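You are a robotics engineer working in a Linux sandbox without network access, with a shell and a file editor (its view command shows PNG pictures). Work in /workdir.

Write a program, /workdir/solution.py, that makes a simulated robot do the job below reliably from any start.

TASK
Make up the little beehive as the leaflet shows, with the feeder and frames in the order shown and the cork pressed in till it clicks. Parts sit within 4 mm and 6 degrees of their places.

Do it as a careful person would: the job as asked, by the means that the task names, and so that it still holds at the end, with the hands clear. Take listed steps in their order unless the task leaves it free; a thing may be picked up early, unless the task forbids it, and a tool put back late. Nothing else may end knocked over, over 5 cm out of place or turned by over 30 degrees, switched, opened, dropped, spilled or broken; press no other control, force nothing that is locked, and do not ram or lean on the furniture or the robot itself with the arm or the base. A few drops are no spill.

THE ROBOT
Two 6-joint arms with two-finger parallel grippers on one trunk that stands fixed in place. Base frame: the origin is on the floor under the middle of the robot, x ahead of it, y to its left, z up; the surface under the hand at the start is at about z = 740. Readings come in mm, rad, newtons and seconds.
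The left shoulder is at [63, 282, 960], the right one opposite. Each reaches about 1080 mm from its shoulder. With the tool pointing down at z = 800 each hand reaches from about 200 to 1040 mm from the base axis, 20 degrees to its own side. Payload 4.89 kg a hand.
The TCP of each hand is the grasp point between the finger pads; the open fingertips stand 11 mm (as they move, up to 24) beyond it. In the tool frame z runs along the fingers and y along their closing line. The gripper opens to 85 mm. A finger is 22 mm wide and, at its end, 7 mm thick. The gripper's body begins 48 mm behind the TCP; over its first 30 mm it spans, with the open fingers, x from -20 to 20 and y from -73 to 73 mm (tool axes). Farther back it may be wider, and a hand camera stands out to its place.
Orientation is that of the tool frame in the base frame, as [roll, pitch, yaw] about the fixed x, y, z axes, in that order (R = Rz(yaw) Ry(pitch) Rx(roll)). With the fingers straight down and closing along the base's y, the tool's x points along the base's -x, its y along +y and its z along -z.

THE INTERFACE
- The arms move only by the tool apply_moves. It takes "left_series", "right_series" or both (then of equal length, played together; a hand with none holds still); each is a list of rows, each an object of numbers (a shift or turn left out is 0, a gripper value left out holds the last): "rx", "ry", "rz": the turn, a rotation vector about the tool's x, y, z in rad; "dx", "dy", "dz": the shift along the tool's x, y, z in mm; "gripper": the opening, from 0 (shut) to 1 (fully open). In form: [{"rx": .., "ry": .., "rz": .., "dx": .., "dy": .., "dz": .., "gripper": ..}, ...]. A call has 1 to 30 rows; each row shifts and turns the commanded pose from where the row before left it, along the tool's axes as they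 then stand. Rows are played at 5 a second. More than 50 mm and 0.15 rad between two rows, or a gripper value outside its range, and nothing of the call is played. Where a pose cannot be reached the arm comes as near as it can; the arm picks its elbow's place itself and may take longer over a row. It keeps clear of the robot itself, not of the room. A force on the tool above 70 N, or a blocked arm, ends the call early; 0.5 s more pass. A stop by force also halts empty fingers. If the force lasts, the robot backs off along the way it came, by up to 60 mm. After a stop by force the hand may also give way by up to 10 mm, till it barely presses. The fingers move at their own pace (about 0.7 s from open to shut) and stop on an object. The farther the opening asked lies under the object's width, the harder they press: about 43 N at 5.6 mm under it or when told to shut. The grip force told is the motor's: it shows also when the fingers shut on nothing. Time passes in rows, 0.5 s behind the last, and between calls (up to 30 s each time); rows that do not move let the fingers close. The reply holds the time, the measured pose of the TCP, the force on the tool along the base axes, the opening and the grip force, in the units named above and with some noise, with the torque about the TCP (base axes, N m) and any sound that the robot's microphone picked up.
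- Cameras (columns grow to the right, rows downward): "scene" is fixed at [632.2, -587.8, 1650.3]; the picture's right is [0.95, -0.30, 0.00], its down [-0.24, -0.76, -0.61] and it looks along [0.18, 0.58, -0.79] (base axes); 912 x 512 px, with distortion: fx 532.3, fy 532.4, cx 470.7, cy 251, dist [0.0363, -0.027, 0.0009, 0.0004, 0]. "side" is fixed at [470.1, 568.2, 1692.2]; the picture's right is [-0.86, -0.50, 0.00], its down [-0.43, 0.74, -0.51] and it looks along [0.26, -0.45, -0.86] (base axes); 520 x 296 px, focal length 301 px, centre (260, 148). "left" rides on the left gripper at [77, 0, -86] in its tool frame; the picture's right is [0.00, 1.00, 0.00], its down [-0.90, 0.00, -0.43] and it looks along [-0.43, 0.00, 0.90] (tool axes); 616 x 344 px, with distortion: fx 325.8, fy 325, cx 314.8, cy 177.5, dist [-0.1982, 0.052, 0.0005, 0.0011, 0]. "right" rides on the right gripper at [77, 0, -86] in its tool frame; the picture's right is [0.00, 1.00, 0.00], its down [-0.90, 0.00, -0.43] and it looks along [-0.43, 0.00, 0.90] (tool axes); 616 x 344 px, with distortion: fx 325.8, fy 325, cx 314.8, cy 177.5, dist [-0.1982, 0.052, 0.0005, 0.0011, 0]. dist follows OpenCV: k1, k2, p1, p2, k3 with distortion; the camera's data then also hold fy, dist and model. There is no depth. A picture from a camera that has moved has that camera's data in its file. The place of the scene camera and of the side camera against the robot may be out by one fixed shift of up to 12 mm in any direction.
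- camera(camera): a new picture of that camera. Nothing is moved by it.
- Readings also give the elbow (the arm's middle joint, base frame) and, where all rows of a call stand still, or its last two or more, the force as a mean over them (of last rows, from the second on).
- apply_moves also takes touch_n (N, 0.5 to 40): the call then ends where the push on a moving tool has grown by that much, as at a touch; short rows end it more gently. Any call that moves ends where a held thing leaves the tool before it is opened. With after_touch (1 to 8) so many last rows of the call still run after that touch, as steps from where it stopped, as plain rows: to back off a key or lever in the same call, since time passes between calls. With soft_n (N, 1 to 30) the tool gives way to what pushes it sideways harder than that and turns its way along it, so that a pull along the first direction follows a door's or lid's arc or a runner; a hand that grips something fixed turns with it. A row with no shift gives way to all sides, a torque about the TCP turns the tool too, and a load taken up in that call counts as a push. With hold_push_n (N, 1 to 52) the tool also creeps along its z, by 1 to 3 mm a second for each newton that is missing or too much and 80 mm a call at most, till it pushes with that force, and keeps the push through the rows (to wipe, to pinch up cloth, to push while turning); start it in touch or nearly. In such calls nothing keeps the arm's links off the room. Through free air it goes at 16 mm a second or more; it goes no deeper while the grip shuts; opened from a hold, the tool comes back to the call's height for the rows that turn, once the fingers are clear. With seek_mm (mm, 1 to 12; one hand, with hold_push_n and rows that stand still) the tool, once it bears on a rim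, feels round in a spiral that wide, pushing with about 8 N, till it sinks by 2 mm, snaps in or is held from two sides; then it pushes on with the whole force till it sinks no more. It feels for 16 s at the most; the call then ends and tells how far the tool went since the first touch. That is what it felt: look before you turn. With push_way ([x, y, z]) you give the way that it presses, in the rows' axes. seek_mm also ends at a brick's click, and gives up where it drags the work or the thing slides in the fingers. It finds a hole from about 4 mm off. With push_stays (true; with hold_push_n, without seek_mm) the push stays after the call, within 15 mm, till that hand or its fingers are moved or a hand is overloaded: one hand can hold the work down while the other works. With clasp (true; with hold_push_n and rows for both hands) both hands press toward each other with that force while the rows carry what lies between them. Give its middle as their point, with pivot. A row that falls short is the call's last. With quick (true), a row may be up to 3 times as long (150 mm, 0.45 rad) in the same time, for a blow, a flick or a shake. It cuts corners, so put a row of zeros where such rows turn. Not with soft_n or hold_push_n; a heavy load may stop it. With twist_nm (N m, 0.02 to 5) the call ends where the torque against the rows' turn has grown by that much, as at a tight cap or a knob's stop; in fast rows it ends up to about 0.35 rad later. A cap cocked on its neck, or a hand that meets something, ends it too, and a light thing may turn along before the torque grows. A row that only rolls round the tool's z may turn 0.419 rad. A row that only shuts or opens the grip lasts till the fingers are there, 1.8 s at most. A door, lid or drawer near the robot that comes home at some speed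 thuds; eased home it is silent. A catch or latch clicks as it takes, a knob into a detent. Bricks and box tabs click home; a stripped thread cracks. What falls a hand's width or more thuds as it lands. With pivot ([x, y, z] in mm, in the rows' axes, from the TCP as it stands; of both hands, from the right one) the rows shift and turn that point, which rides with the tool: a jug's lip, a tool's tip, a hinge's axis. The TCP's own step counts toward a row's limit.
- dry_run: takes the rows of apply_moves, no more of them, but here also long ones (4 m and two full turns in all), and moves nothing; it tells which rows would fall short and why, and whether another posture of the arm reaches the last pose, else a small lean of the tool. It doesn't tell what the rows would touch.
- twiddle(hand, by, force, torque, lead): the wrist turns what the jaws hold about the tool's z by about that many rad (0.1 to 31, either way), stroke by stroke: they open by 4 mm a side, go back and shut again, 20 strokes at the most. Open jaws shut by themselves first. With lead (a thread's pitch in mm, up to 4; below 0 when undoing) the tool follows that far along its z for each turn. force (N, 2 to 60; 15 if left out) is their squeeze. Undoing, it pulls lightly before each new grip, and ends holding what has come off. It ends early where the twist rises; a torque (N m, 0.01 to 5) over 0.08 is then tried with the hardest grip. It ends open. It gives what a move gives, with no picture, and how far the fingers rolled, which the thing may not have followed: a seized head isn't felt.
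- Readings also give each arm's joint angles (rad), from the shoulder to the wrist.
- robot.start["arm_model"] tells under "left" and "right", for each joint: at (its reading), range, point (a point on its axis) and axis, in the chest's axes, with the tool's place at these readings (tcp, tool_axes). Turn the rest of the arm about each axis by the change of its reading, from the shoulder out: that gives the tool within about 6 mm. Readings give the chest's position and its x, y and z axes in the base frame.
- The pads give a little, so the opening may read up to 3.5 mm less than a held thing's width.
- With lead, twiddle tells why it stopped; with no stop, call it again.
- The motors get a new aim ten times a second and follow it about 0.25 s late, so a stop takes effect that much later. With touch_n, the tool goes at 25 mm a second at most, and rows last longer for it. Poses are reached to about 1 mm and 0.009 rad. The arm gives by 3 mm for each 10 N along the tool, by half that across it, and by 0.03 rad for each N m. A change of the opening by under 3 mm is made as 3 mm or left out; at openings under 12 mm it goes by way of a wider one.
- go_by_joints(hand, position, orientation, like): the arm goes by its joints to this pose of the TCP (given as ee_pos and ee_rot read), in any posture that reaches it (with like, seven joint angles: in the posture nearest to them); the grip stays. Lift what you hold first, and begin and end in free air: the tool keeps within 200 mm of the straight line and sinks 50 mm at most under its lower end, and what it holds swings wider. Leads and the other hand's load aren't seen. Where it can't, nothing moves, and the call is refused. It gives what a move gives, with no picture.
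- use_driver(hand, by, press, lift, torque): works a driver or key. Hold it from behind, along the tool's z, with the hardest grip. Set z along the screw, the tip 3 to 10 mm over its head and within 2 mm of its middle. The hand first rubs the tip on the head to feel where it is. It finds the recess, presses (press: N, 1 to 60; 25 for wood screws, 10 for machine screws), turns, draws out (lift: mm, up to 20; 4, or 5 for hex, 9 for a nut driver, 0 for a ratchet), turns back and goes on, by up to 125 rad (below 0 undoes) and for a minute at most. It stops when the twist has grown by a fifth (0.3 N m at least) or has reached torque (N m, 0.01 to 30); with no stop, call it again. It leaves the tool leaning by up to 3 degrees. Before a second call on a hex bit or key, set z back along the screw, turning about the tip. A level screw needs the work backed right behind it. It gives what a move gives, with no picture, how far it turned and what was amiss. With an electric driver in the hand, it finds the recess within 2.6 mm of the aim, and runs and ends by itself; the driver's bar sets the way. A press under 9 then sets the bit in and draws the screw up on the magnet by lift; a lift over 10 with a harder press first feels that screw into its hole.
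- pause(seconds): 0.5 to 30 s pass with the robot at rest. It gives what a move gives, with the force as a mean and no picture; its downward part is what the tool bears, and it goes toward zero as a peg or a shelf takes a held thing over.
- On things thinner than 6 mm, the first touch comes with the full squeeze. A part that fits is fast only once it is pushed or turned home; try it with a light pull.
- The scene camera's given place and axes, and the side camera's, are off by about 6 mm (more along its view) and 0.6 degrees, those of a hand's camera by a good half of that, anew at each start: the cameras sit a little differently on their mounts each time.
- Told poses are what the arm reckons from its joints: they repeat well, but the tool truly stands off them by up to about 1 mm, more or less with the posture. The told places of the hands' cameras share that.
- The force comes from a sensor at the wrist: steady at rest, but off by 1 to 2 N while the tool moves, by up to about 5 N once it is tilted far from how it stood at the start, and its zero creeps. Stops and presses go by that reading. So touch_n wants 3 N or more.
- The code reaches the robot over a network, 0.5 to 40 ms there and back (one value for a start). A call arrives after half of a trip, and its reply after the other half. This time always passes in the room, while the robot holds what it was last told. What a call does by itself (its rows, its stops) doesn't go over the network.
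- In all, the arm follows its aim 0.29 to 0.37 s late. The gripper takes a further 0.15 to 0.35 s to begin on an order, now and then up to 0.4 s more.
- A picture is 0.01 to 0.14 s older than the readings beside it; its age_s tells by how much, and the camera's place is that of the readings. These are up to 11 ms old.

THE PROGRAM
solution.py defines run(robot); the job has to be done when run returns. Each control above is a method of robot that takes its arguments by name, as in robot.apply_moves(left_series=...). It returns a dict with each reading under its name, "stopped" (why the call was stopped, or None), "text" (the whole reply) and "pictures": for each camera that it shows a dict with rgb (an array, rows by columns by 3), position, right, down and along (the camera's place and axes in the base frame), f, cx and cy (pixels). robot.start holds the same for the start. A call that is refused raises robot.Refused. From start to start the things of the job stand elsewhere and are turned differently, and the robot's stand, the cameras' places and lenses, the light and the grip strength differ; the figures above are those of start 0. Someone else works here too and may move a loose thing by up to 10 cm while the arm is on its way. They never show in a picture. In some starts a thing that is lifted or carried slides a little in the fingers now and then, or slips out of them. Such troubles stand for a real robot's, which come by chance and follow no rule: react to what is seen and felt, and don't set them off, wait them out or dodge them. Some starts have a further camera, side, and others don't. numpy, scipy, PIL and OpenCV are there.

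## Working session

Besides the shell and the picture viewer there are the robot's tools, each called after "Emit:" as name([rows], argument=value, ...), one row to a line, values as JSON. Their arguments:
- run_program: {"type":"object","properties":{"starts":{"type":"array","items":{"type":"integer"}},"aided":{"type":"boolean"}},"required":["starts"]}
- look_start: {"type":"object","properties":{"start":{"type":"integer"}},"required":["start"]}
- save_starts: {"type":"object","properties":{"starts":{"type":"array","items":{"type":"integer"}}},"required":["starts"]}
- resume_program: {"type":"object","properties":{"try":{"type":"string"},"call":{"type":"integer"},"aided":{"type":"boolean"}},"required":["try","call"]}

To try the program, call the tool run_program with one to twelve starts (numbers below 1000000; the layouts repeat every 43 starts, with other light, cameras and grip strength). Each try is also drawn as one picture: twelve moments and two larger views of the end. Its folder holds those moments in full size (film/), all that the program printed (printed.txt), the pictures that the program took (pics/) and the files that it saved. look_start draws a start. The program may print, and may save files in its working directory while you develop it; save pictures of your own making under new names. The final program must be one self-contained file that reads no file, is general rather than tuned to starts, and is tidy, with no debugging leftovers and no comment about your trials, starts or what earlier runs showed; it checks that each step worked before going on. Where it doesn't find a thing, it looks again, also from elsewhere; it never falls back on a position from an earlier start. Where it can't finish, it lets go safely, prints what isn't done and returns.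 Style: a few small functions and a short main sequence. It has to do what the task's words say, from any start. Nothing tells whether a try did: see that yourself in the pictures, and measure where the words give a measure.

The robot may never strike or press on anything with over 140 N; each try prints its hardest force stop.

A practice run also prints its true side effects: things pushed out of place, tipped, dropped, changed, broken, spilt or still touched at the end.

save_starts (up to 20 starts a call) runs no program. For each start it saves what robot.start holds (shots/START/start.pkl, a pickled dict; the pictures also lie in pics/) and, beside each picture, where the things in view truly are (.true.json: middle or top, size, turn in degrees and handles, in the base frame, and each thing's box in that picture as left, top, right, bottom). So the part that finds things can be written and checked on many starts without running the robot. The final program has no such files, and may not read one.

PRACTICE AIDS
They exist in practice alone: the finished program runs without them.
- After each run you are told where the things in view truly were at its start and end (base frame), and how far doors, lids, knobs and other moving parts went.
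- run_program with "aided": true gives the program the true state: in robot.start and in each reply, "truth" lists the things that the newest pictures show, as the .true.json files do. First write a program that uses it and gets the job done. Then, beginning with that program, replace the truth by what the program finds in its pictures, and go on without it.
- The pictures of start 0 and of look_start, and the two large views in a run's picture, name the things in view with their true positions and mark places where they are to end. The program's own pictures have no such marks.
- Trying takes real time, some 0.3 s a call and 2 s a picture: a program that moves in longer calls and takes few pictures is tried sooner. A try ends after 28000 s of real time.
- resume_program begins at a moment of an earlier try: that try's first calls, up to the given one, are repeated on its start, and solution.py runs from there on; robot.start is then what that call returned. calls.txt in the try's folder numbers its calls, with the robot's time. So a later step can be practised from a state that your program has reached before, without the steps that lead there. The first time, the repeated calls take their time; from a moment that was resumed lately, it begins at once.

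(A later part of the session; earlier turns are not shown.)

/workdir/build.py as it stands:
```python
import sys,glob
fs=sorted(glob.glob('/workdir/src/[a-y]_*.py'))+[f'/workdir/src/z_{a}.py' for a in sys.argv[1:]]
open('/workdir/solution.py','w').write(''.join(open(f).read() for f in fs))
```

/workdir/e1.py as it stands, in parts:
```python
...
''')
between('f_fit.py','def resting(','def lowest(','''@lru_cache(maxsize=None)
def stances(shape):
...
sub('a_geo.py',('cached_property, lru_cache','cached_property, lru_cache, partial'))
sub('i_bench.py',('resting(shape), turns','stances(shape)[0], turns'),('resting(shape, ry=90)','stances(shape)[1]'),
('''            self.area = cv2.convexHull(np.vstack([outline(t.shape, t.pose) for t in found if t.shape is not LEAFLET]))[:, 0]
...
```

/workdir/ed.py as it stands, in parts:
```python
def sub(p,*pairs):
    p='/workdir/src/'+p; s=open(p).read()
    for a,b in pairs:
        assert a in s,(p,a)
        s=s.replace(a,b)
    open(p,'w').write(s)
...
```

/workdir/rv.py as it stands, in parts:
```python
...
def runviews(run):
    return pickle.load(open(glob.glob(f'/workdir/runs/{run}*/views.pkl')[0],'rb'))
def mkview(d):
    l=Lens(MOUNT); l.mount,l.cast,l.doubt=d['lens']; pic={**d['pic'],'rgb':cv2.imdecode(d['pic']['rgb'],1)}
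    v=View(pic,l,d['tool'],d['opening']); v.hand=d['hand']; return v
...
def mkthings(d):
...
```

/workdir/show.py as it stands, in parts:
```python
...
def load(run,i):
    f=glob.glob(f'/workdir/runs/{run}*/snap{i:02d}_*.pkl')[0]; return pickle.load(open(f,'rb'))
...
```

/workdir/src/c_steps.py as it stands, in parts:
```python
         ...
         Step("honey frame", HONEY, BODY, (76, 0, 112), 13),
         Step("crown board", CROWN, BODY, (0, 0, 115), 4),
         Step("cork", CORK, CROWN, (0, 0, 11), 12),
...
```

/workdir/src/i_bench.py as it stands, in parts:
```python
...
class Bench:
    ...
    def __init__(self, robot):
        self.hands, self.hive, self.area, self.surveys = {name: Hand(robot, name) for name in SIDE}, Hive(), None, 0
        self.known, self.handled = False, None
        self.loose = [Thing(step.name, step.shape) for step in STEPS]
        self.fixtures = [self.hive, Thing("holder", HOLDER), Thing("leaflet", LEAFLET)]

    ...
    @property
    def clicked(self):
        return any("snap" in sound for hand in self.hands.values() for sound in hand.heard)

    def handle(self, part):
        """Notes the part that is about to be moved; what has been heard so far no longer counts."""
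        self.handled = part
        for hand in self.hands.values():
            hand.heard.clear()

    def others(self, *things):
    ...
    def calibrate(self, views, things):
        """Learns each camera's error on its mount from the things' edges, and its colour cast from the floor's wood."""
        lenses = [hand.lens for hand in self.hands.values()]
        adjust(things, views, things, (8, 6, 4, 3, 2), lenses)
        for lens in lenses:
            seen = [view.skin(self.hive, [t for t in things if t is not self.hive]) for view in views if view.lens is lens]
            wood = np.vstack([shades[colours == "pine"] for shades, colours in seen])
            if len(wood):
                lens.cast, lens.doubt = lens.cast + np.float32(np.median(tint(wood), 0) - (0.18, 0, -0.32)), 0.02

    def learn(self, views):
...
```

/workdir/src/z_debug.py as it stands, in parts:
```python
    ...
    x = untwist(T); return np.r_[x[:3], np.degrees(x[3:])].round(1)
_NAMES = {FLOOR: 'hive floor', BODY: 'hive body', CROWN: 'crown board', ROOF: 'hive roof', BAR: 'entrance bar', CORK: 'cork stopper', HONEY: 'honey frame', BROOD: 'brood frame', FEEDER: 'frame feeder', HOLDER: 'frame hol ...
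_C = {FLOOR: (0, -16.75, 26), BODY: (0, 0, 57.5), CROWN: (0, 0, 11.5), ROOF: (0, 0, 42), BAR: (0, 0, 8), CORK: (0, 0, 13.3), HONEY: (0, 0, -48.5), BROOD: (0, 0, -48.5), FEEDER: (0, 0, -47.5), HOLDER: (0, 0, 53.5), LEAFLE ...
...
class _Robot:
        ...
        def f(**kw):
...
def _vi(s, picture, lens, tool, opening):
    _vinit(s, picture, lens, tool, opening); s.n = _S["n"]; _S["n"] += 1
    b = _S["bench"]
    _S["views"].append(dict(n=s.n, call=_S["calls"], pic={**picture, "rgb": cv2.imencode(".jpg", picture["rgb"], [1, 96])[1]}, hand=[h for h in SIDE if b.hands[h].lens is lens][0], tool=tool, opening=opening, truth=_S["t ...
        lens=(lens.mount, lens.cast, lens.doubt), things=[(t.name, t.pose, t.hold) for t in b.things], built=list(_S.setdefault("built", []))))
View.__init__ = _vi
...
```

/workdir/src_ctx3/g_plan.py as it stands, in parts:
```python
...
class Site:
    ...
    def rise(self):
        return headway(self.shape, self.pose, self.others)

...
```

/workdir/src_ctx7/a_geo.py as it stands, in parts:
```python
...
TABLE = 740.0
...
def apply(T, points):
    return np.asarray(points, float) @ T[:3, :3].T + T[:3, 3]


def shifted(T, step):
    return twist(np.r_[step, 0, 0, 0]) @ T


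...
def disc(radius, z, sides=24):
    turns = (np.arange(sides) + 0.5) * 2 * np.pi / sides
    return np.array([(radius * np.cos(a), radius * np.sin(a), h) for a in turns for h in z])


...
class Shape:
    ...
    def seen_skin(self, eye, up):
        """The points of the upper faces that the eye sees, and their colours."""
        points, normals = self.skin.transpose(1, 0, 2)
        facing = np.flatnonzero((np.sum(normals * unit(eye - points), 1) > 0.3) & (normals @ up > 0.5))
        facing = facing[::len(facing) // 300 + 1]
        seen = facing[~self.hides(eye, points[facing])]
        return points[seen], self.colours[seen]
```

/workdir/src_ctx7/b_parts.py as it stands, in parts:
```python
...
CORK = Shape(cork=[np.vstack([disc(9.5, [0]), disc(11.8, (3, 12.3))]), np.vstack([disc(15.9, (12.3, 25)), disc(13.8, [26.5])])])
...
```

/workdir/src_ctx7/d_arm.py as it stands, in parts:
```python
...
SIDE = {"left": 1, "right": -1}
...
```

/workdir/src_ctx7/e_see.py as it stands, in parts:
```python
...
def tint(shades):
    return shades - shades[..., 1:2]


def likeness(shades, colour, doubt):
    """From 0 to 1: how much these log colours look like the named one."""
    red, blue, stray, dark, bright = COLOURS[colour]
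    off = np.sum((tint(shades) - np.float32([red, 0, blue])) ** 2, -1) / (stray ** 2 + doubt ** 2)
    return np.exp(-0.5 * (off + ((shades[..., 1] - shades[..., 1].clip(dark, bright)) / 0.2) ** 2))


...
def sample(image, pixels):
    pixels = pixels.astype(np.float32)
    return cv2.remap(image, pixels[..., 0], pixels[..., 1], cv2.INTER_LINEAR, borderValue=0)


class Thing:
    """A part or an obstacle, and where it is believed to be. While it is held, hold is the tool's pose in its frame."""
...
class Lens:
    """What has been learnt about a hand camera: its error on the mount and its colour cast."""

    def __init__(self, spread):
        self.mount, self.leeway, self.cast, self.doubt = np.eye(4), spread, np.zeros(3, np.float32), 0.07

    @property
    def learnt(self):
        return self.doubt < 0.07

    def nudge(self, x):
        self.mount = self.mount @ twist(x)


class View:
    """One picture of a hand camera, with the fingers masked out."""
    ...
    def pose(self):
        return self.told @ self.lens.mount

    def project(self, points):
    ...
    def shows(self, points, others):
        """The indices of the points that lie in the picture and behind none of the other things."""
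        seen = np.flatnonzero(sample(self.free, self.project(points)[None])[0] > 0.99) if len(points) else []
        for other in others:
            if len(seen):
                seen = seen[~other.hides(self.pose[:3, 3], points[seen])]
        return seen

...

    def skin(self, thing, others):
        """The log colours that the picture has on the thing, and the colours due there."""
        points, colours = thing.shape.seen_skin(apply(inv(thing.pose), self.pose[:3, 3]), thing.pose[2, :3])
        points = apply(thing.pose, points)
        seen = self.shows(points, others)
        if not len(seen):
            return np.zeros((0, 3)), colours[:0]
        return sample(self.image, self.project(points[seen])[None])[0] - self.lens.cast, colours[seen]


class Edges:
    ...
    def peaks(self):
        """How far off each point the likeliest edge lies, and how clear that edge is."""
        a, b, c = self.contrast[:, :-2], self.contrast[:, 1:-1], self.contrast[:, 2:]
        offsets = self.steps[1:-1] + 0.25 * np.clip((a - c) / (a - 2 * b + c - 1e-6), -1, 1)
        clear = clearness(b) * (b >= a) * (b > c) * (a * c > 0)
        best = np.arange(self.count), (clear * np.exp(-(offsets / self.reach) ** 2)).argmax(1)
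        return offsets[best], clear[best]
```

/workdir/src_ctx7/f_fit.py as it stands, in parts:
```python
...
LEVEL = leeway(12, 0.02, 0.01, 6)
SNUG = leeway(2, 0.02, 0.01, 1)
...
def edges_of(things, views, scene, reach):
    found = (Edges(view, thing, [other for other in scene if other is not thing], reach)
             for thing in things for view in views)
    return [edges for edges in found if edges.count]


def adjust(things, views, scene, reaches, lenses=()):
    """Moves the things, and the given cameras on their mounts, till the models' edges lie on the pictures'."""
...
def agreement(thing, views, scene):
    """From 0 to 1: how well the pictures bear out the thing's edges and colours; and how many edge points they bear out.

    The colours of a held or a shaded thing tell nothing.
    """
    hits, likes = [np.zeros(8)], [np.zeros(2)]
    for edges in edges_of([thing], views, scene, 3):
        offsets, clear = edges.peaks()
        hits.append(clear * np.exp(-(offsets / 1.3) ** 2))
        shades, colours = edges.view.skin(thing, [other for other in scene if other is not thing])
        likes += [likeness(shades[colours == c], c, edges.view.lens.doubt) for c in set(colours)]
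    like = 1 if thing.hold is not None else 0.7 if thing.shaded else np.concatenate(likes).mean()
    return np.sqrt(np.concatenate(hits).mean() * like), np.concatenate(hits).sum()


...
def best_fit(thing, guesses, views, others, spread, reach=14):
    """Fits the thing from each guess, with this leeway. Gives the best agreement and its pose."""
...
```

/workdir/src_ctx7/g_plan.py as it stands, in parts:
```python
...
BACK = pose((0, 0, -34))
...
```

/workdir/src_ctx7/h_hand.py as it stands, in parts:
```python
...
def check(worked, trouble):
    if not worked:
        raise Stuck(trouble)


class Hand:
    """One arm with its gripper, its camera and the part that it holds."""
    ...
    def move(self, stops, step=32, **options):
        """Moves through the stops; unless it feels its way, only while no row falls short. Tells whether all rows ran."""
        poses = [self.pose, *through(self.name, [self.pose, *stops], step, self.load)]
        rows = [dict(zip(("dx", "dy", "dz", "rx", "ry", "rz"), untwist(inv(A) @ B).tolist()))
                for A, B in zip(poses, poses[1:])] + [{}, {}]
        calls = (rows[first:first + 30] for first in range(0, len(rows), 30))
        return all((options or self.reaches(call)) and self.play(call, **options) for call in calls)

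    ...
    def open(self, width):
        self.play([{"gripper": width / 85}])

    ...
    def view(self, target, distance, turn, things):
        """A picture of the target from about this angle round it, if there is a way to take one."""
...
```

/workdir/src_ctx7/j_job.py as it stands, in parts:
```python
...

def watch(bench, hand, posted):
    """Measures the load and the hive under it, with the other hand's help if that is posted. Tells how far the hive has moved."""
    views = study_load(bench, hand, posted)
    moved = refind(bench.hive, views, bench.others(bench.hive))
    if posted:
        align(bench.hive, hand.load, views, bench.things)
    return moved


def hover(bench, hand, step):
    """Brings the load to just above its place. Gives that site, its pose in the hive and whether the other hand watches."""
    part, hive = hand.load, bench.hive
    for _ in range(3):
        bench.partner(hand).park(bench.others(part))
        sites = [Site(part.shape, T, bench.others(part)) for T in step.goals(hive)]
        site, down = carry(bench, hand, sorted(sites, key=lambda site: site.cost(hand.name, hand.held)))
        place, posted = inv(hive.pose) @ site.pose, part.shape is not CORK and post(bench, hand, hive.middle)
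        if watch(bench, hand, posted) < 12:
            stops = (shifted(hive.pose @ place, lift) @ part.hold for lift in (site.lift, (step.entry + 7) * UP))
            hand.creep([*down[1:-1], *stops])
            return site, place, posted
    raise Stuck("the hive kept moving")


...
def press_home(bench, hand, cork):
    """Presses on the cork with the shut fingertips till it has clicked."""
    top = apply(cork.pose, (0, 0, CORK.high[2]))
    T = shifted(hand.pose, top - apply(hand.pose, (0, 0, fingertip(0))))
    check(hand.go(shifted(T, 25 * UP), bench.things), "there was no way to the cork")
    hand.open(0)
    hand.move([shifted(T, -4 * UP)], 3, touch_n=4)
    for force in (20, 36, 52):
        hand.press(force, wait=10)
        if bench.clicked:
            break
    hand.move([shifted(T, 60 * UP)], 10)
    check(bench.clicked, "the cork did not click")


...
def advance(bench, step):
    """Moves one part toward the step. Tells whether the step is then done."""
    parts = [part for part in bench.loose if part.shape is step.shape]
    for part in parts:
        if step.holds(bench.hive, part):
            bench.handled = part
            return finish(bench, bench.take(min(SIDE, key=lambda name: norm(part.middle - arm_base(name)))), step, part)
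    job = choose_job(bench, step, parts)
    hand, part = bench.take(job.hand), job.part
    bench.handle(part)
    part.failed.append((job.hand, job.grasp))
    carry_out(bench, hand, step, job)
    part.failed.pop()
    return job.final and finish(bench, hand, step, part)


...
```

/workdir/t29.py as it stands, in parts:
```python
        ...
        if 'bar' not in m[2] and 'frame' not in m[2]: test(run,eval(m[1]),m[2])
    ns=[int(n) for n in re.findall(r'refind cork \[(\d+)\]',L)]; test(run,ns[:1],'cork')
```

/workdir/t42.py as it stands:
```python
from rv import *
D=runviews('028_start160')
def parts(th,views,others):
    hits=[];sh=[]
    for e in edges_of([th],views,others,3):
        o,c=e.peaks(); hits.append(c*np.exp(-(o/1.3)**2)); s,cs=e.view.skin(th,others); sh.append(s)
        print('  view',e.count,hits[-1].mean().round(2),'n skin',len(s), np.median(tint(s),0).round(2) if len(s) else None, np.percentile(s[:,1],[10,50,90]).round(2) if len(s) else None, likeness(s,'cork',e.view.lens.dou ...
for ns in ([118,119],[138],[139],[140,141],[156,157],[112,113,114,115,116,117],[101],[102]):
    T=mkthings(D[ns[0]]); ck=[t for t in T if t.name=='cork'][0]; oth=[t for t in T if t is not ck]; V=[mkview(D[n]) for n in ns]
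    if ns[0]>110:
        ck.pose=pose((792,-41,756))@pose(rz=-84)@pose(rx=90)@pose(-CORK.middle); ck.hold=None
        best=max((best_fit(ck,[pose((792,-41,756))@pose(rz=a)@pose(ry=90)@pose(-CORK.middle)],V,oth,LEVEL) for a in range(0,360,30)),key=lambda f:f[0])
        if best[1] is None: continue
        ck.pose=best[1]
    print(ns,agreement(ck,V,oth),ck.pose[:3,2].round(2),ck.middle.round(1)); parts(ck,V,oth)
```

```bash
cd /workdir && cp -r src src_ctx8 && cat > e2.py <<'E'
from ed import *
sub('e_see.py',
('''def likeness(shades, colour, doubt):
    """From 0 to 1: how much these log colours look like the named one."""''','''def likeness(shades, colour, doubt, shadow=0):
    """From 0 to 1: how much these log colours look like the named one, which may lie in so deep a shadow."""'''),
('shades[..., 1].clip(dark, bright)','shades[..., 1].clip(dark - shadow, bright)'),
('''"""What has been learnt about a hand camera: its error on the mount and its colour cast."""''','''"""What has been learnt about a hand camera: its error on the mount, its colour cast and how bright it sees the table."""'''),
('''        self.mount, self.leeway, self.cast, self.doubt = np.eye(4), spread, np.zeros(3, np.float32), 0.07
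''','''        self.mount, self.leeway = np.eye(4), spread
        self.cast, self.doubt, self.table = np.zeros(3, np.float32), 0.07, 0
'''),
('''    def skin(self, thing, others):
        """The log colours that the picture has on the thing, and the colours due there."""
        points, colours = thing.shape.seen_skin(apply(inv(thing.pose), self.pose[:3, 3]), thing.pose[2, :3])
        points = apply(thing.pose, points)
        seen = self.shows(points, others)
        if not len(seen):
            return np.zeros((0, 3)), colours[:0]
        return sample(self.image, self.project(points[seen])[None])[0] - self.lens.cast, colours[seen]
''','''    def shades(self, points):
        return sample(self.image, self.project(points)[None])[0] - self.lens.cast if len(points) else np.zeros((0, 3))

    def skin(self, thing, others):
        """The log colours that the picture has on the thing, and the colours due there."""
        points, colours = thing.shape.seen_skin(apply(inv(thing.pose), self.pose[:3, 3]), thing.pose[2, :3])
        points = apply(thing.pose, points)
        seen = self.shows(points, others)
        return self.shades(points[seen]), colours[seen]

    def ground(self, thing, others):
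        """The log green that the picture has on the table round the thing."""
        rim = disc(thing.shape.radius + 6, [TABLE]) + thing.middle * (1, 1, 0)
        return self.shades(rim[self.shows(rim, [thing, *others])])[:, 1]

    def shadow(self, thing, others):
        """How much darker than in the open the table is round the thing."""
        ground = self.ground(thing, others)
        return np.clip(self.lens.table - np.median(ground), 0, 0.6) if len(ground) else 0
'''))
sub('f_fit.py',
('''    hits, likes = [np.zeros(8)], [np.zeros(2)]
    for edges in edges_of([thing], views, scene, 3):
        offsets, clear = edges.peaks()
        hits.append(clear * np.exp(-(offsets / 1.3) ** 2))
        shades, colours = edges.view.skin(thing, [other for other in scene if other is not thing])
        likes += [likeness(shades[colours == c], c, edges.view.lens.doubt) for c in set(colours)]
''','''    hits, likes, others = [np.zeros(8)], [np.zeros(2)], [other for other in scene if other is not thing]
    for edges in edges_of([thing], views, scene, 3):
        view, (offsets, clear) = edges.view, edges.peaks()
        hits.append(clear * np.exp(-(offsets / 1.3) ** 2))
        (shades, colours), shadow = view.skin(thing, others), view.shadow(thing, others)
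        likes += [likeness(shades[colours == c], c, view.lens.doubt, shadow) for c in set(colours)]
'''))
sub('i_bench.py',
('''        """Learns each camera's error on its mount from the things' edges, and its colour cast from the floor's wood."""
        lenses = [hand.lens for hand in self.hands.values()]
        adjust(things, views, things, (8, 6, 4, 3, 2), lenses)
        for lens in lenses:
            seen = [view.skin(self.hive, [t for t in things if t is not self.hive]) for view in views if view.lens is lens]
            wood = np.vstack([shades[colours == "pine"] for shades, colours in seen])
            if len(wood):
                lens.cast, lens.doubt = lens.cast + np.float32(np.median(tint(wood), 0) - (0.18, 0, -0.32)), 0.02
''','''        """Learns each camera's error on its mount from the things' edges, and its colours from the floor and the table round it."""
        lenses, others = [hand.lens for hand in self.hands.values()], [thing for thing in things if thing is not self.hive]
        adjust(things, views, things, (8, 6, 4, 3, 2), lenses)
        for lens in lenses:
            own = [view for view in views if view.lens is lens]
            wood = np.vstack([shades[colours == "pine"] for shades, colours in (view.skin(self.hive, others) for view in own)])
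            if len(wood):
                lens.cast, lens.doubt = lens.cast + np.float32(np.median(tint(wood), 0) - (0.18, 0, -0.32)), 0.02
                lens.table = np.percentile(np.concatenate([view.ground(self.hive, others) for view in own]), 60)
'''))
sub('z_debug.py',('lens=(lens.mount, lens.cast, lens.doubt)','lens=(lens.mount, lens.cast, lens.doubt), table=lens.table'))
E
python e2.py && python - <<'E'
import re
s=open('/workdir/rv.py').read()
s=s.replace("""    return pickle.load(open(glob.glob(f'/workdir/runs/{run}*/views.pkl')[0],'rb'))""","""    D=pickle.load(open(glob.glob(f'/workdir/runs/{run}*/views.pkl')[0],'rb'))
    if 'table' not in D[0] and len(D)>14:
        T=mkthings({**D[13],'built':[]}); hive=[t for t in T if t.name=='hive'][0]; tab={}
        for h in SIDE:
            l=[d['lens'] for d in D[12:] if d['hand']==h]
            tab[h]=np.percentile(np.concatenate([mkview({**d,'lens':l[0]}).ground(hive,[t for t in T if t is not hive]) for d in D[:12] if d['hand']==h]),60) if l else 0
        for d in D[12:]: d['table']=tab[d['hand']]
    return D""").replace("l.mount,l.cast,l.doubt=d['lens'];","l.mount,l.cast,l.doubt=d['lens']; l.table=d.get('table',0);")
open('/workdir/rv.py','w').write(s)
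E
sed -i "s/likeness(s,'cork',e.view.lens.doubt).mean().round(2))/likeness(s,'cork',e.view.lens.doubt).mean().round(2),'table',e.view.lens.table,'shadow',e.view.shadow(th,others))/" t42.py; python t42.py
```

```text
[118, 119] (np.float64(0.6596541567523109), np.float64(130.15080966388751)) [-0.99 -0.11  0.  ] [792.4 -40.5 756. ]
  view 94 0.64 n skin 50 [ 0.28  0.   -0.41] [3.93 4.42 4.49] 0.07 table 4.524406 shadow 0.5356219
  view 106 0.66 n skin 44 [ 0.28  0.   -0.39] [4.19 4.42 4.5 ] 0.09 table 4.524406 shadow 0.5180645
[138] (np.float64(0.6219409939894942), np.float64(56.123355586801736)) [-1.  -0.1 -0. ] [792.8 -40.9 756. ]
  view 85 0.66 n skin 48 [ 0.28  0.   -0.4 ] [4.12 4.5  4.59] 0.15 table 4.567211 shadow 0.49791336
[139] (np.float64(0.6370459841128192), np.float64(56.8899349913161)) [-1.   -0.09  0.  ] [793.  -41.3 756. ]
  view 88 0.65 n skin 52 [ 0.28  0.   -0.4 ] [4.16 4.53 4.6 ] 0.2 table 4.567211 shadow 0.46990585
[140, 141] (np.float64(0.6534392530315242), np.float64(121.25056948844909)) [-0.99 -0.1  -0.  ] [792.7 -40.7 756. ]
  view 93 0.67 n skin 48 [ 0.28  0.   -0.39] [4.18 4.56 4.62] 0.26 table 4.567211 shadow 0.4359169
  view 96 0.61 n skin 52 [ 0.28  0.   -0.39] [3.97 4.38 4.45] 0.06 table 4.524406 shadow 0.6
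[156, 157] (np.float64(0.6475776100121378), np.float64(88.52355060803077)) [-1.   -0.09  0.  ] [792.6 -40.5 756. ]
  view 42 0.54 n skin 30 [ 0.28  0.   -0.38] [4.4  4.45 4.52] 0.12 table 4.524406 shadow 0.5145273
  view 96 0.69 n skin 50 [ 0.28  0.   -0.38] [4.1  4.41 4.54] 0.08 table 4.524406 shadow 0.5680618
[112, 113, 114, 115, 116, 117] (np.float64(0.6569897993302017), np.float64(335.74532091419945)) [-0.99 -0.11 -0.  ] [792.5 -40.6 756. ]
  view 95 0.66 n skin 46 [ 0.28  0.   -0.37] [4.33 4.5  4.55] 0.14 table 4.567211 shadow 0.55413055
  view 94 0.67 n skin 44 [ 0.27  0.   -0.37] [4.29 4.51 4.56] 0.15 table 4.567211 shadow 0.572382
  view 96 0.63 n skin 52 [ 0.29  0.   -0.39] [3.92 4.42 4.49] 0.08 table 4.524406 shadow 0.4914403
  view 104 0.8 n skin 48 [ 0.27  0.   -0.39] [4.28 4.44 4.51] 0.08 table 4.524406 shadow 0.5096593
  view 95 0.7 n skin 48 [ 0.28  0.   -0.37] [4.17 4.44 4.51] 0.09 table 4.524406 shadow 0.52170897
[101] (np.float64(0.7913525349171717), np.float64(71.70808087666441)) [-0. -0.  1.] [879.  -25.4 753.3]
  view 78 0.92 n skin 70 [ 0.26  0.   -0.35] [4.73 4.85 4.9 ] 0.73 table 4.524406 shadow 0.2522111
[102] (np.float64(0.8007331137393193), np.float64(71.16490319459861)) [-0. -0.  1.] [878.9 -25.1 753.3]
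  view 86 0.83 n skin 56 [ 0.26  0.   -0.37] [4.65 4.73 4.79] 0.71 table 4.524406 shadow 0.34166527
```

```bash
cd /workdir && cat > t43.py <<'E'
from rv import *
import re
from multiprocessing import Pool
def one(p):
    run=p.split('/')[1]; D=runviews(run); L=open(p.replace('views.pkl','log.txt')).read()
    ns=[int(n) for n in re.findall(r'refind cork \[(\d+)\]',L)][:2]; out=[]
    for n in ns:
        T=mkthings(D[n+1]); T0=[t for t in T if t.name=='cork'][0]; oth=[t for t in T if t is not T0]; v=mkview(D[n]); res=[]
        for tab in (0,v.lens.table):
            v.lens.table=tab; true=best_fit(T0,[T0.pose],[v],oth,SNUG)[0]; f=[]
            for a in range(0,360,30):
                ck=Thing('c',CORK,shifted(T0.pose,apply(pose(rz=a),(62,0,0))))
                if len(v.edges(ck,oth))>30: f.append(best_fit(ck,[ck.pose],[v],oth+[T0],LEVEL)[0])
            res.append(f"{true:.2f}/{max(f,default=0):.2f}")
        out.append(' > '.join(res))
    return run,out
for r in Pool(2).imap(one,sorted(glob.glob('runs/02[478]*/views.pkl'))): print(r)
E
nproc; time python t43.py
```

```text
2
('024_start103', ['0.82/0.15 > 0.82/0.18', '0.40/0.14 > 0.40/0.14'])
('024_start108', ['0.76/0.14 > 0.76/0.17', '0.49/0.14 > 0.49/0.16'])
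('024_start109', ['0.77/0.11 > 0.77/0.17', '0.42/0.06 > 0.42/0.15'])
('024_start55', ['0.59/0.08 > 0.77/0.25', '0.35/0.23 > 0.35/0.23'])
('024_start78', ['0.69/0.09 > 0.70/0.16', '0.53/0.13 > 0.53/0.15'])
('024_start84', ['0.67/0.04 > 0.67/0.05', '0.55/0.04 > 0.55/0.04'])
('027_start137', ['0.74/0.10 > 0.74/0.14', '0.40/0.05 > 0.40/0.10'])
('027_start140', ['0.79/0.12 > 0.79/0.13', '0.43/0.10 > 0.43/0.10'])
('027_start144', ['0.72/0.09 > 0.74/0.20', '0.52/0.05 > 0.52/0.15'])
('027_start145', ['0.69/0.05 > 0.80/0.11', '0.55/0.10 > 0.55/0.10'])
('027_start148', ['0.63/0.08 > 0.64/0.17', '0.50/0.11 > 0.50/0.11'])
('027_start149', ['0.63/0.06 > 0.68/0.13', '0.48/0.12 > 0.48/0.14'])
('028_start150', ['0.66/0.09 > 0.66/0.18', '0.47/0.01 > 0.47/0.05'])
('028_start153', ['0.70/0.09 > 0.75/0.15', '0.49/0.03 > 0.49/0.10'])
('028_start154', ['0.74/0.08 > 0.75/0.14', '0.34/0.10 > 0.34/0.12'])
('028_start157', ['0.78/0.12 > 0.78/0.21', '0.47/0.06 > 0.47/0.12'])
('028_start158', ['0.79/0.19 > 0.79/0.20', '0.40/0.15 > 0.40/0.16'])
('028_start159', ['0.76/0.15 > 0.76/0.24', '0.41/0.16 > 0.41/0.17'])
('028_start160', ['0.78/0.06 > 0.79/0.12', '0.47/0.04 > 0.47/0.13'])
('028_start161', ['0.80/0.12 > 0.80/0.15', '0.66/0.14 > 0.68/0.14'])
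real	0m52.538s
user	1m41.725s
sys	0m1.474s
```

```bash
cd /workdir && awk '/PICK crown/{f=1} f' runs/028_start150/log.txt | cut -c1-170 | tail -52; cat > t44.py <<'E'
from rv import *
for p in sorted(glob.glob('runs/02[78]*/views.pkl')):
    D=pickle.load(open(p,'rb')); body=None; seq=[]
    for d in D:
        tr={t['name']:t for t in d['truth'] or []}
        body=tr.get('hive body',body); c=tr.get('crown board')
        if c and body and abs(c['centre'][2]-906)<1.2 and norm(np.subtract(c['centre'],body['centre'])[:2])<10:
            x=(len(d['built']),tuple(np.subtract(c['centre'],body['centre'])[:2].round(1).tolist()))
            if not seq or x[1]!=seq[-1][1]: seq.append(x)
    print(p[5:17],seq)
E
python t44.py
```

```text
[440 746s 1284r] ADDED crown board [  0.3  -0.4 155.    0.   -0.    0.5]
[440 746s 1288r] PICK cork right final  cost 1.3 lean 0 hold [   0.    -0.    37.9 -142.8  109.6    0. ] lift [ 0.  0. 24.]
[444 758s 1303r]  refind cork [119] 0.73 moved 0.8 err[ 1.3 -0.2  0.3] y59.5 t0.0/0
[446 765s 1312r]  refind cork [120] 0.55 moved 0.4 err[ 1.  -0.4  0.3] y59.7 t0.0/0
[453 774s 1325r]  load [121] 0.62 d [ 0.9 -0.7 -0.  -0.  -0.   0.4] err[ 0.6 -0.2  0.8] y59.3 t0.1/0 w 31.5
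[455 780s 1339r]  site [635.  38. 919.] up [ 0. -0.  1.]
[456 780s 1339r]  load [122] 0.68 d [ 0.7  0.4  0.  -0.  -0.  -0.2] err[1.3 0.2 1.2] y59.2 t0.3/0 w 31.5
[456 780s 1340r]  refind hive [122] 0.71 moved 0.8 err[ 1.5 -0.2  0.1] y-0.4 t0.1/0
[458 783s 1347r]  load [123] 0.6 d [ 0.   0.   0.  -0.  -0.   0.1] err[0.8 0.2 0.4] y59.0 t0.4/0 w 31.5
[458 783s 1348r]  refind hive [123] 0.69 moved 0.3 err[ 1.3 -0.2  0.1] y-0.4 t0.1/0
[462 791s 1366r]   stop right row 13 : touch HEARD snap [634.2, 38.5, 944.4] [-0.5, -0.7, -0.1] 31.5
[462 791s 1366r]  down [-0.3 -0.4  0.7 -0.4  0.2 -0.1]
[463 791s 1367r]  load [124] 0.78 d [ 0.1 -0.3  0.  -0.   0.   0. ] err[ 0.8 -0.7  1. ] y59.0 t0.4/0 w 31.5
[463 791s 1368r]  refind hive [124] 0.71 moved 0.4 err[1.3 0.1 0.1] y-0.4 t0.1/0
[469 801s 1387r]   stop right row 11 : touch  [635.2, 38.2, 956.8] [-0.9, -0.8, 0.9] 0.0
[480 820s 1425r]  refind hive [125, 126] 0.75 moved 0.4 err[ 1.3 -0.3  0.1] y-0.4 t0.1/0
[480 820s 1427r]  align [-0.   0.1 -0. ] err[ 1.3 -0.2  0.1] y-0.4 t0.1/0
[480 820s 1427r] VERIFY cork True 0.73 [ 0.3 -0.3  0.  -0.   0.  -0.1] err[ 0.9 -0.3  0.4] y58.9 t0.1/0
[480 820s 1428r] ADDED cork [  0.1   0.  166.    0.   -0.  -29.6]
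[480 820s 1429r] PICK roof right final  cost 0.5 lean 0 hold [ -0.    0.   91.3   0.  180.    0. ] lift [ 0.  0. 24.]
[484 830s 1443r]  refind roof [127] 0.78 moved 0.2 err[ 1.1 -0.7  0. ] y0.0 t0.0/0
[486 837s 1451r]  refind roof [128] 0.79 moved 1.2 err[ 0.7 -1.9  0.1] y0.1 t0.0/0
[493 846s 1468r]  load [129] 0.92 d [-0.  -0.6  0.   0.   0.   0.1] err[ 0.6 -1.3 -0.1] y-0.0 t0.0/0 w 17.9
[497 857s 1489r]  site [635.  39. 929.] up [-0.  0.  1.]
[500 862s 1500r]  post True [ 483.  209. 1228.]
[502 862s 1502r]  load [130, 131] 0.82 d [-0.5  1.1 -0.  -0.1  0.  -0.1] err[0.7 0.7 0.6] y0.2 t0.3/0 w 17.9
[502 862s 1504r]  refind hive [130, 131] 0.69 moved 0.9 err[ 2.  -0.7  0.1] y-0.5 t0.1/0
[502 862s 1505r]  align [-0.3  1.4 -0. ] err[1.7 0.6 0.1] y-0.5 t0.1/0
[505 866s 1515r]  load [132, 133] 0.84 d [-0.2 -0.2 -0.  -0.  -0.   0.1] err[ 0.7  0.7 -0.1] y-0.3 t0.3/0 w 17.9
[505 866s 1517r]  refind hive [132, 133] 0.73 moved 1.3 err[ 1.8 -0.7  0.1] y-0.4 t0.1/0
[505 866s 1517r]  align [-0.3  1.  -0. ] err[1.5 0.4 0.1] y-0.4 t0.1/0
[509 878s 1542r]   stop right row 27 : touch  [635.2, 41.6, 977.5] [-1.6, -0.1, -2.1] 17.9
[509 878s 1542r]  down [-1.   0.1  0.  -0.1  0.1 -0.3]
[511 878s 1544r]  load [134, 135] 0.89 d [ 0.1  0.1  0.  -0.  -0.   0.1] err[0.7 1.3 0.1] y-0.4 t0.1/0 w 17.9
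[511 878s 1546r]  refind hive [134, 135] 0.69 moved 0.9 err[ 1.6 -0.5  0. ] y-0.4 t0.1/0
[511 878s 1546r]  align [-0.1  0.9 -0. ] err[1.4 0.4 0. ] y-0.4 t0.1/0
[528 913s 1597r]  refind hive [136, 137, 138] 0.68 moved 1.0 err[ 1.3 -0.6  0.1] y-0.2 t0.1/0
[528 913s 1598r]  align [0.2 0.2 0. ] err[ 1.5 -0.5  0.1] y-0.4 t0.1/0
[528 913s 1598r] VERIFY roof False 0.8 [-1.7  0.8 -0.   0.   0.  -0.2] err[1.1 0.2 0. ] y-0.3 t0.1/0
[530 922s 1610r] PICK roof left final  cost 0.5 lean 0 hold [ -0.    0.   91.3   0.  180.    0. ] lift [ 0.  0. 48.]
[534 929s 1619r]  refind roof [139] 0.74 moved 1.0 err[ 1.4 -0.7  0.1] y-0.3 t0.1/0
[536 936s 1628r]  refind roof [140] 0.78 moved 1.0 err[0.8 0.1 0.1] y-0.3 t0.1/0
[543 946s 1647r]  load [141] 0.91 d [-0.   0.5 -0.  -0.  -0.  -0.3] err[ 0.2 -0.4  0.5] y0.0 t0.1/0 w 17.9
[545 948s 1652r]  site [635.  38. 929.] up [-0.  0.  1.]
[546 948s 1652r]  load [142] 0.92 d [ 0.  -0.1  0.  -0.   0.   0. ] err[ 0.6 -0.6  0.2] y0.0 t0.1/0 w 17.9
[550 956s 1670r]   stop left row 11 : touch  [635.0, 38.0, 977.5] [-0.8, 0.4, -2.6] 17.9
[550 956s 1670r]  down [-0.1  0.   0.1  0.  -0.1  0.1]
[563 976s 1702r]  refind hive [143, 144, 145] 0.68 moved 0.1 err[ 1.4 -0.5  0.1] y-0.2 t0.1/0
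[563 976s 1704r]  align [0.1 0.1 0. ] err[ 1.5 -0.4  0.1] y-0.3 t0.1/0
[563 976s 1704r] VERIFY roof True 0.81 [ 0.1  0.5  0.  -0.   0.   0. ] err[ 0.9 -0.5  0.1] y0.1 t0.1/0
[563 976s 1705r] ADDED roof [  0.2  -0.1 147.   -0.    0.    0.4]
[565 986s 1717r] END
027_start137 [(7, (2.0, -1.0))]
027_start140 [(7, (1.0, -1.0)), (7, (0.0, 0.0)), (8, (1.0, 0.0)), (9, (2.0, 0.0))]
027_start144 [(7, (0.0, -1.0))]
027_start145 [(7, (1.0, -2.0)), (7, (1.0, -1.0)), (8, (1.0, -2.0))]
027_start148 [(7, (1.0, 0.0))]
027_start149 [(7, (1.0, -1.0))]
028_start150 [(7, (1.0, 0.0)), (8, (1.0, 1.0)), (8, (1.0, 0.0)), (9, (4.0, 3.0)), (9, (3.0, 2.0))]
028_start153 [(7, (1.0, 1.0)), (9, (1.0, 0.0))]
028_start154 [(7, (1.0, 0.0))]
028_start157 [(7, (1.0, -1.0))]
028_start158 [(7, (2.0, -1.0)), (9, (2.0, 0.0))]
028_start159 [(7, (0.0, -1.0)), (8, (1.0, -1.0))]
028_start160 [(7, (1.0, -1.0))]
028_start161 [(7, (1.0, -1.0))]
```

```bash
cd /workdir && cat > t45.py <<'E'
from rv import *
D=pickle.load(open(glob.glob(f'runs/{sys.argv[1]}/views.pkl')[0],'rb'))
for d in D[int(sys.argv[2]):]:
    print(d['n'],d['call'],d['hand'],d['tool'][:3,3].round(1),[(t['name'][-9:],t['centre'],t['yaw'],t['tilt']) for t in d['truth'] if any(k in t['name'] for k in ('crown','roof','body'))])
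E
python t45.py 028_start150 128; sed -n 505,516p runs/028_start150/calls.txt | cut -c1-250
```

```text
128 486 right [ 790.6 -297.9  865.5] [('hive body', [634.0, 39.0, 837.0], -89.0, 0), ('own board', [635.0, 39.0, 906.0], 91.0, 0), ('hive roof', [789.0, -297.0, 782.0], -92.0, 0)]
129 493 right [ 790.  -299.1  854.4] [('hive body', [634.0, 39.0, 837.0], -89.0, 0), ('own board', [635.0, 39.0, 906.0], 91.0, 0), ('hive roof', [790.0, -297.0, 806.0], -92.0, 0)]
130 501 right [ 635.    37.8 1050. ] [('hive body', [634.0, 39.0, 837.0], -89.0, 0), ('own board', [635.0, 39.0, 906.0], 91.0, 0), ('hive roof', [635.0, 36.0, 1001.0], 91.0, 0)]
131 502 left [ 482.7  209.  1227.9] [('hive body', [634.0, 39.0, 837.0], -89.0, 0), ('own board', [635.0, 39.0, 906.0], 91.0, 0), ('hive roof', [635.0, 36.0, 1001.0], 91.0, 0), ('hive body', [634.0, 39.0, 837.0], -89.0, 0), ('own board', [635.0, 39.0, 906.0], 91.0, 0), ('hive roof', [635.0, 36.0, 1001.0], 91.0, 0)]
132 504 right [ 635.2   41.  1030.3] [('hive body', [634.0, 39.0, 837.0], -89.0, 0), ('own board', [635.0, 39.0, 906.0], 91.0, 0), ('hive roof', [635.0, 39.0, 982.0], 91.0, 0)]
133 505 left [ 482.7  209.  1227.9] [('hive body', [634.0, 39.0, 837.0], -89.0, 0), ('own board', [635.0, 39.0, 906.0], 91.0, 0), ('hive roof', [635.0, 39.0, 982.0], 91.0, 0), ('hive body', [634.0, 39.0, 837.0], -89.0, 0), ('own board', [635.0, 39.0, 906.0], 91.0, 0), ('hive roof', [635.0, 39.0, 982.0], 91.0, 0)]
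134 510 right [635.2  41.6 977.5] [('hive body', [634.0, 39.0, 837.0], -89.0, 0), ('own board', [635.0, 39.0, 906.0], 91.0, 0), ('hive roof', [635.0, 39.0, 929.0], 91.0, 0)]
135 511 left [ 482.7  209.  1227.9] [('hive body', [634.0, 39.0, 837.0], -89.0, 0), ('own board', [635.0, 39.0, 906.0], 91.0, 0), ('hive roof', [635.0, 39.0, 929.0], 91.0, 0), ('hive body', [634.0, 39.0, 837.0], -89.0, 0), ('own board', [635.0, 39.0, 906.0], 91.0, 0), ('hive roof', [635.0, 39.0, 929.0], 91.0, 0)]
136 520 left [ 590.9  203.9 1177.5] [('hive body', [634.0, 39.0, 837.0], -89.0, 0), ('own board', [638.0, 42.0, 906.0], 91.0, 0), ('hive roof', [635.0, 40.0, 929.0], 91.0, 0)]
137 523 left [ 453.    39.7 1177.4] [('hive body', [634.0, 39.0, 837.0], -89.0, 0), ('own board', [638.0, 42.0, 906.0], 91.0, 0), ('hive roof', [635.0, 40.0, 929.0], 91.0, 0)]
138 528 right [ 592.5 -125.4 1176. ] [('hive body', [634.0, 39.0, 837.0], -89.0, 0), ('own board', [638.0, 42.0, 906.0], 91.0, 0), ('hive roof', [635.0, 40.0, 929.0], 91.0, 0)]
139 534 left [ 637.    40.2 1146.9] [('hive body', [634.0, 39.0, 837.0], -89.0, 0), ('own board', [638.0, 42.0, 906.0], 91.0, 0), ('hive roof', [635.0, 40.0, 929.0], 91.0, 0)]
140 536 left [ 636.4   40.  1012.8] [('hive body', [634.0, 39.0, 837.0], -89.0, 0), ('own board', [638.0, 42.0, 906.0], 91.0, 0), ('hive roof', [635.0, 40.0, 929.0], 91.0, 0)]
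141 543 left [ 636.1   40.  1025.8] [('hive body', [634.0, 39.0, 837.0], -89.0, 0), ('own board', [638.0, 42.0, 906.0], 91.0, 0), ('hive roof', [636.0, 41.0, 977.0], 91.0, 0)]
142 546 left [ 635.6   37.8 1030.6] [('hive body', [634.0, 39.0, 837.0], -89.0, 0), ('own board', [638.0, 42.0, 906.0], 91.0, 0), ('hive roof', [635.0, 39.0, 982.0], 91.0, 0)]
143 555 left [ 591.2  202.9 1177.7] [('hive body', [634.0, 39.0, 837.0], -89.0, 0), ('own board', [637.0, 41.0, 906.0], 91.0, 0), ('hive roof', [635.0, 39.0, 929.0], 91.0, 0)]
144 558 left [ 452.5   39.2 1176.9] [('hive body', [634.0, 39.0, 837.0], -89.0, 0), ('own board', [637.0, 41.0, 906.0], 91.0, 0), ('hive roof', [635.0, 39.0, 929.0], 91.0, 0)]
145 563 right [ 590.2 -125.4 1178.2] [('hive body', [634.0, 39.0, 837.0], -89.0, 0), ('own board', [637.0, 41.0, 906.0], 91.0, 0), ('hive roof', [635.0, 39.0, 929.0], 91.0, 0)]
505 866.4 s camera
506 870.1 s apply_moves
507 871.3 s apply_moves
508 872.5 s apply_moves
509 878.5 s apply_moves
510 878.5 s camera
511 878.5 s camera
512 882.1 s apply_moves
513 884.5 s apply_moves
514 884.5 s dry_run
515 888.5 s apply_moves
516 888.6 s dry_run
```

```bash
cd /workdir && cat > src/z_exp.py <<'E'


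def run(robot):
    h = Hand(robot, "right")
    def show(tag):
        r = robot.camera(camera="left")
        print(tag, h.reply["right_ee_pos"], h.reply["right_ft_force"], h.reply["right_torque"], h.opening, [(t["name"][-5:], t["centre"], t["yaw"]) for t in r["truth"] if t["name"] in ("crown board", "hive roof")])
    show("start")
    for k in range(3):
        h.reply = robot.pause(seconds=1.0); show("pause")
    h.open(36); show("open")
    for k in range(2):
        h.reply = robot.pause(seconds=1.0); show("pause")
    h.move([h.pose @ BACK], 10, touch_n=8); show("back")
    for k in range(3):
        h.reply = robot.pause(seconds=2.0); show("pause")
E
python build.py exp
```

```text
(no output)
```

Emit:
resume_program(try="028_start150", call=509, aided=true)

```text
start 150: the program ran to its end; ended at 897 s after 21 calls; force stops 0; side effects: none; picture: runs/029_start150/film.png
truly, at the start (base frame, mm): hive floor middle [618.0, 39.0, 766.0], turned -89.0 degrees; entrance bar middle [814.0, 77.0, 748.0], turned -101.0 degrees; hive body middle [561.0, 319.0, 797.0], turned -94.0 degrees; frame feeder middle [787.0, 301.0, 801.0], turned -88.0 degrees; honey frame middle [784.0, 389.0, 800.0], turned -88.0 degrees; brood frame middle [782.0, 433.0, 800.0], turned -88.0 degrees; brood frame middle [788.0, 257.0, 800.0], turned -88.0 degrees; honey frame middle [785.0, 345.0, 800.0], turned -88.0 degrees; crown board middle [566.0, -229.0, 751.0], turned -94.0 degrees; hive roof middle [789.0, -297.0, 782.0], turned -92.0 degrees; cork stopper middle [782.0, -99.0, 753.0], turned 120.0 degrees; frame holder middle [785.0, 345.0, 793.0], turned -88.0 degrees
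truly, at the end (base frame, mm): hive floor middle [618.0, 39.0, 766.0], turned -89.0 degrees; entrance bar middle [559.0, 38.0, 772.0], turned -89.0 degrees; hive body middle [634.0, 39.0, 837.0], turned -89.0 degrees; frame feeder middle [633.0, 114.0, 844.0], turned -89.0 degrees; honey frame middle [633.0, 77.0, 843.0], turned -89.0 degrees; brood frame middle [635.0, 1.0, 843.0], turned -89.0 degrees; brood frame middle [634.0, 39.0, 843.0], turned -89.0 degrees; honey frame middle [635.0, -37.0, 843.0], turned -89.0 degrees; crown board middle [638.0, 42.0, 906.0], turned 91.0 degrees; hive roof middle [635.0, 40.0, 929.0], turned 91.0 degrees; cork stopper middle [638.0, 42.0, 919.0], turned -179.0 degrees; frame holder middle [785.0, 345.0, 793.0], turned -88.0 degrees; hive leaflet middle [1037.0, -20.0, 873.0], turned -91.0 degrees
start [635.0, 41.6, 977.5] [-1.6, -0.1, -2.1] [-0.1, -0.27, -0.04] 17.9 [('board', [635.0, 39.0, 906.0], 91.0), (' roof', [635.0, 39.0, 929.0], 91.0)]
pause [635.1, 41.6, 977.5] [-1.3, -0.7, -2.6] [0.03, -0.17, -0.03] 17.9 [('board', [635.0, 39.0, 906.0], 91.0), (' roof', [635.0, 39.0, 929.0], 91.0)]
pause [635.2, 41.7, 977.2] [-0.9, 0.1, -3.5] [-0.04, -0.15, -0.03] 17.9 [('board', [638.0, 42.0, 906.0], 91.0), (' roof', [635.0, 40.0, 930.0], 91.0)]
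pause [635.2, 41.6, 977.2] [-1.1, 0.2, -3.5] [-0.06, -0.18, -0.04] 17.9 [('board', [638.0, 42.0, 906.0], 91.0), (' roof', [635.0, 40.0, 930.0], 91.0)]
open [634.8, 41.1, 977.6] [-0.8, -0.1, 0.5] [-0.01, -0.14, -0.01] 36.5 [('board', [638.0, 42.0, 906.0], 91.0), (' roof', [635.0, 40.0, 929.0], 91.0)]
pause [634.8, 41.1, 977.5] [-0.7, -0.2, 0.2] [0.01, -0.12, -0.01] 36.5 [('board', [638.0, 42.0, 906.0], 91.0), (' roof', [635.0, 40.0, 929.0], 91.0)]
pause [634.8, 41.1, 977.5] [-1.0, 0.0, 0.1] [-0.02, -0.17, -0.02] 36.5 [('board', [638.0, 42.0, 906.0], 91.0), (' roof', [635.0, 40.0, 929.0], 91.0)]
back [634.4, 41.1, 1011.6] [-0.6, -0.1, 0.0] [0.01, -0.1, -0.04] 36.5 [('board', [638.0, 42.0, 906.0], 91.0), (' roof', [635.0, 40.0, 929.0], 91.0)]
pause [634.4, 41.1, 1011.5] [-0.6, 0.1, 0.2] [-0.02, -0.1, -0.04] 36.5 [('board', [638.0, 42.0, 906.0], 91.0), (' roof', [635.0, 40.0, 929.0], 91.0)]
pause [634.4, 41.1, 1011.5] [-0.5, -0.3, 0.2] [0.04, -0.1, -0.05] 36.5 [('board', [638.0, 42.0, 906.0], 91.0), (' roof', [635.0, 40.0, 929.0], 91.0)]
pause [634.4, 41.1, 1011.5] [-0.6, -0.1, 0.3] [0.0, -0.11, -0.04] 36.5 [('board', [638.0, 42.0, 906.0], 91.0), (' roof', [635.0, 40.0, 929.0], 91.0)]
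```

```bash
cd /workdir && cat > e3.py <<'E'
from ed import *
sub('j_job.py',
('''    part, hive = hand.load, bench.hive
    site, place, posted = hover(bench, hand, step)
''','''    def rise():
        return np.abs(apply(part.pose - hive.pose @ place, part.shape.corners))[:, 2].max()

    part, hive = hand.load, bench.hive
    site, place, posted = hover(bench, hand, step)
'''),
('''        watch(bench, hand, posted)
        if np.abs(apply(part.pose - hive.pose @ place, part.shape.corners))[:, 2].max() < 6.5:
''','''        if rise() > 2:
            watch(bench, hand, posted)
        if rise() < 6.5:
'''),
('''        if bench.clicked:
            break
''','''        if bench.clicks > bench.earlier_clicks:
            break
'''),
('check(bench.clicked, "the cork did not click")','check(bench.clicks, "the cork did not click")'),
('''    bench.handle(part)
''','''    bench.handled, bench.earlier_clicks = part, bench.clicks
'''))
sub('i_bench.py',
('''        self.known, self.handled = False, None
        self.loose''','''        self.known, self.handled, self.earlier_clicks = False, None, 0
        self.loose'''),
('''    def clicked(self):
        return any("snap" in sound for hand in self.hands.values() for sound in hand.heard)

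    def handle(self, part):
        """Notes the part that is about to be moved; what has been heard so far no longer counts."""
        self.handled = part
        for hand in self.hands.values():
            hand.heard.clear()
''','''    def clicks(self):
        return sum("snap" in sound for hand in self.hands.values() for sound in hand.heard)
'''))
E
python e3.py; grep -n "clicked\|handle(" src/*.py; grep -h "HEARD" runs/02[0-8]*/log.txt | sed 's/.*HEARD //' | awk '{print $1}' | sort | uniq -c; grep -h -B1 -A1 " down" runs/02[78]*/log.txt | grep " down" | awk '{print}' | sed 's/.*down//' | tr -d '[]' | awk '{printf "%s ", $3} END {print ""}'; python build.py debug
```

```text
src/j_job.py:178:    """Presses on the cork with the shut fingertips till it has clicked."""
     26 snap
      3 thud
0.2 0.4 0.2 2. 0.3 2.1 0.2 -0.1 0.2 0.2 -0.1 1.7 -0.2 -0.1 -0. 0.5 0. -0. 0.3 -0.1 1.4 -0.1 0. 2.9 0.2 0.2 -0.1 0.2 -0.2 1.4 1.1 1.1 0.3 1.3 0. 1.7 -0.1 -0.1 15.2 15.3 -0.1 0. 1.4 0.8 0.7 -0.1 0.1 -0.1 1.5 0.1 0.2 0.6 0. 1.1 0.8 1.5 0.1 1.6 0.2 1.7 0.1 0.6 -0.5 1. 0.2 0.5 0.2 0.1 0.1 1.4 -0.3 0.1 0.2 0.5 1.3 0.2 -0.3 0.4 0.2 0.1 0.7 0. 0.1 -0.1 -1.1 0.2 -0. 0.2 -0.2 0.4 0.4 1.4 0.3 0.2 0. 0.1 0.2 0.2 0.3 0.2 0.5 -0. 1.6 0.1 -0. -0.2 0.2 -0.1 0.4 0.3 0.2 0.1 1.4 0.3 -0. 0.5 1.1 1.7 1.7 2.3 2. -0.2 1.4 0. -0.3 -0.2 -1. 1.5 0.1 0.2 0.1 2.9 -0. 2.5 1.6 -0.1 0.2 0.3 1.6 -0.1 2.8 0. 1.7 0.1 0.1 0.7 2. 0.1 0.2 1.6 3.1 0.1 0.4 -0.1 
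```

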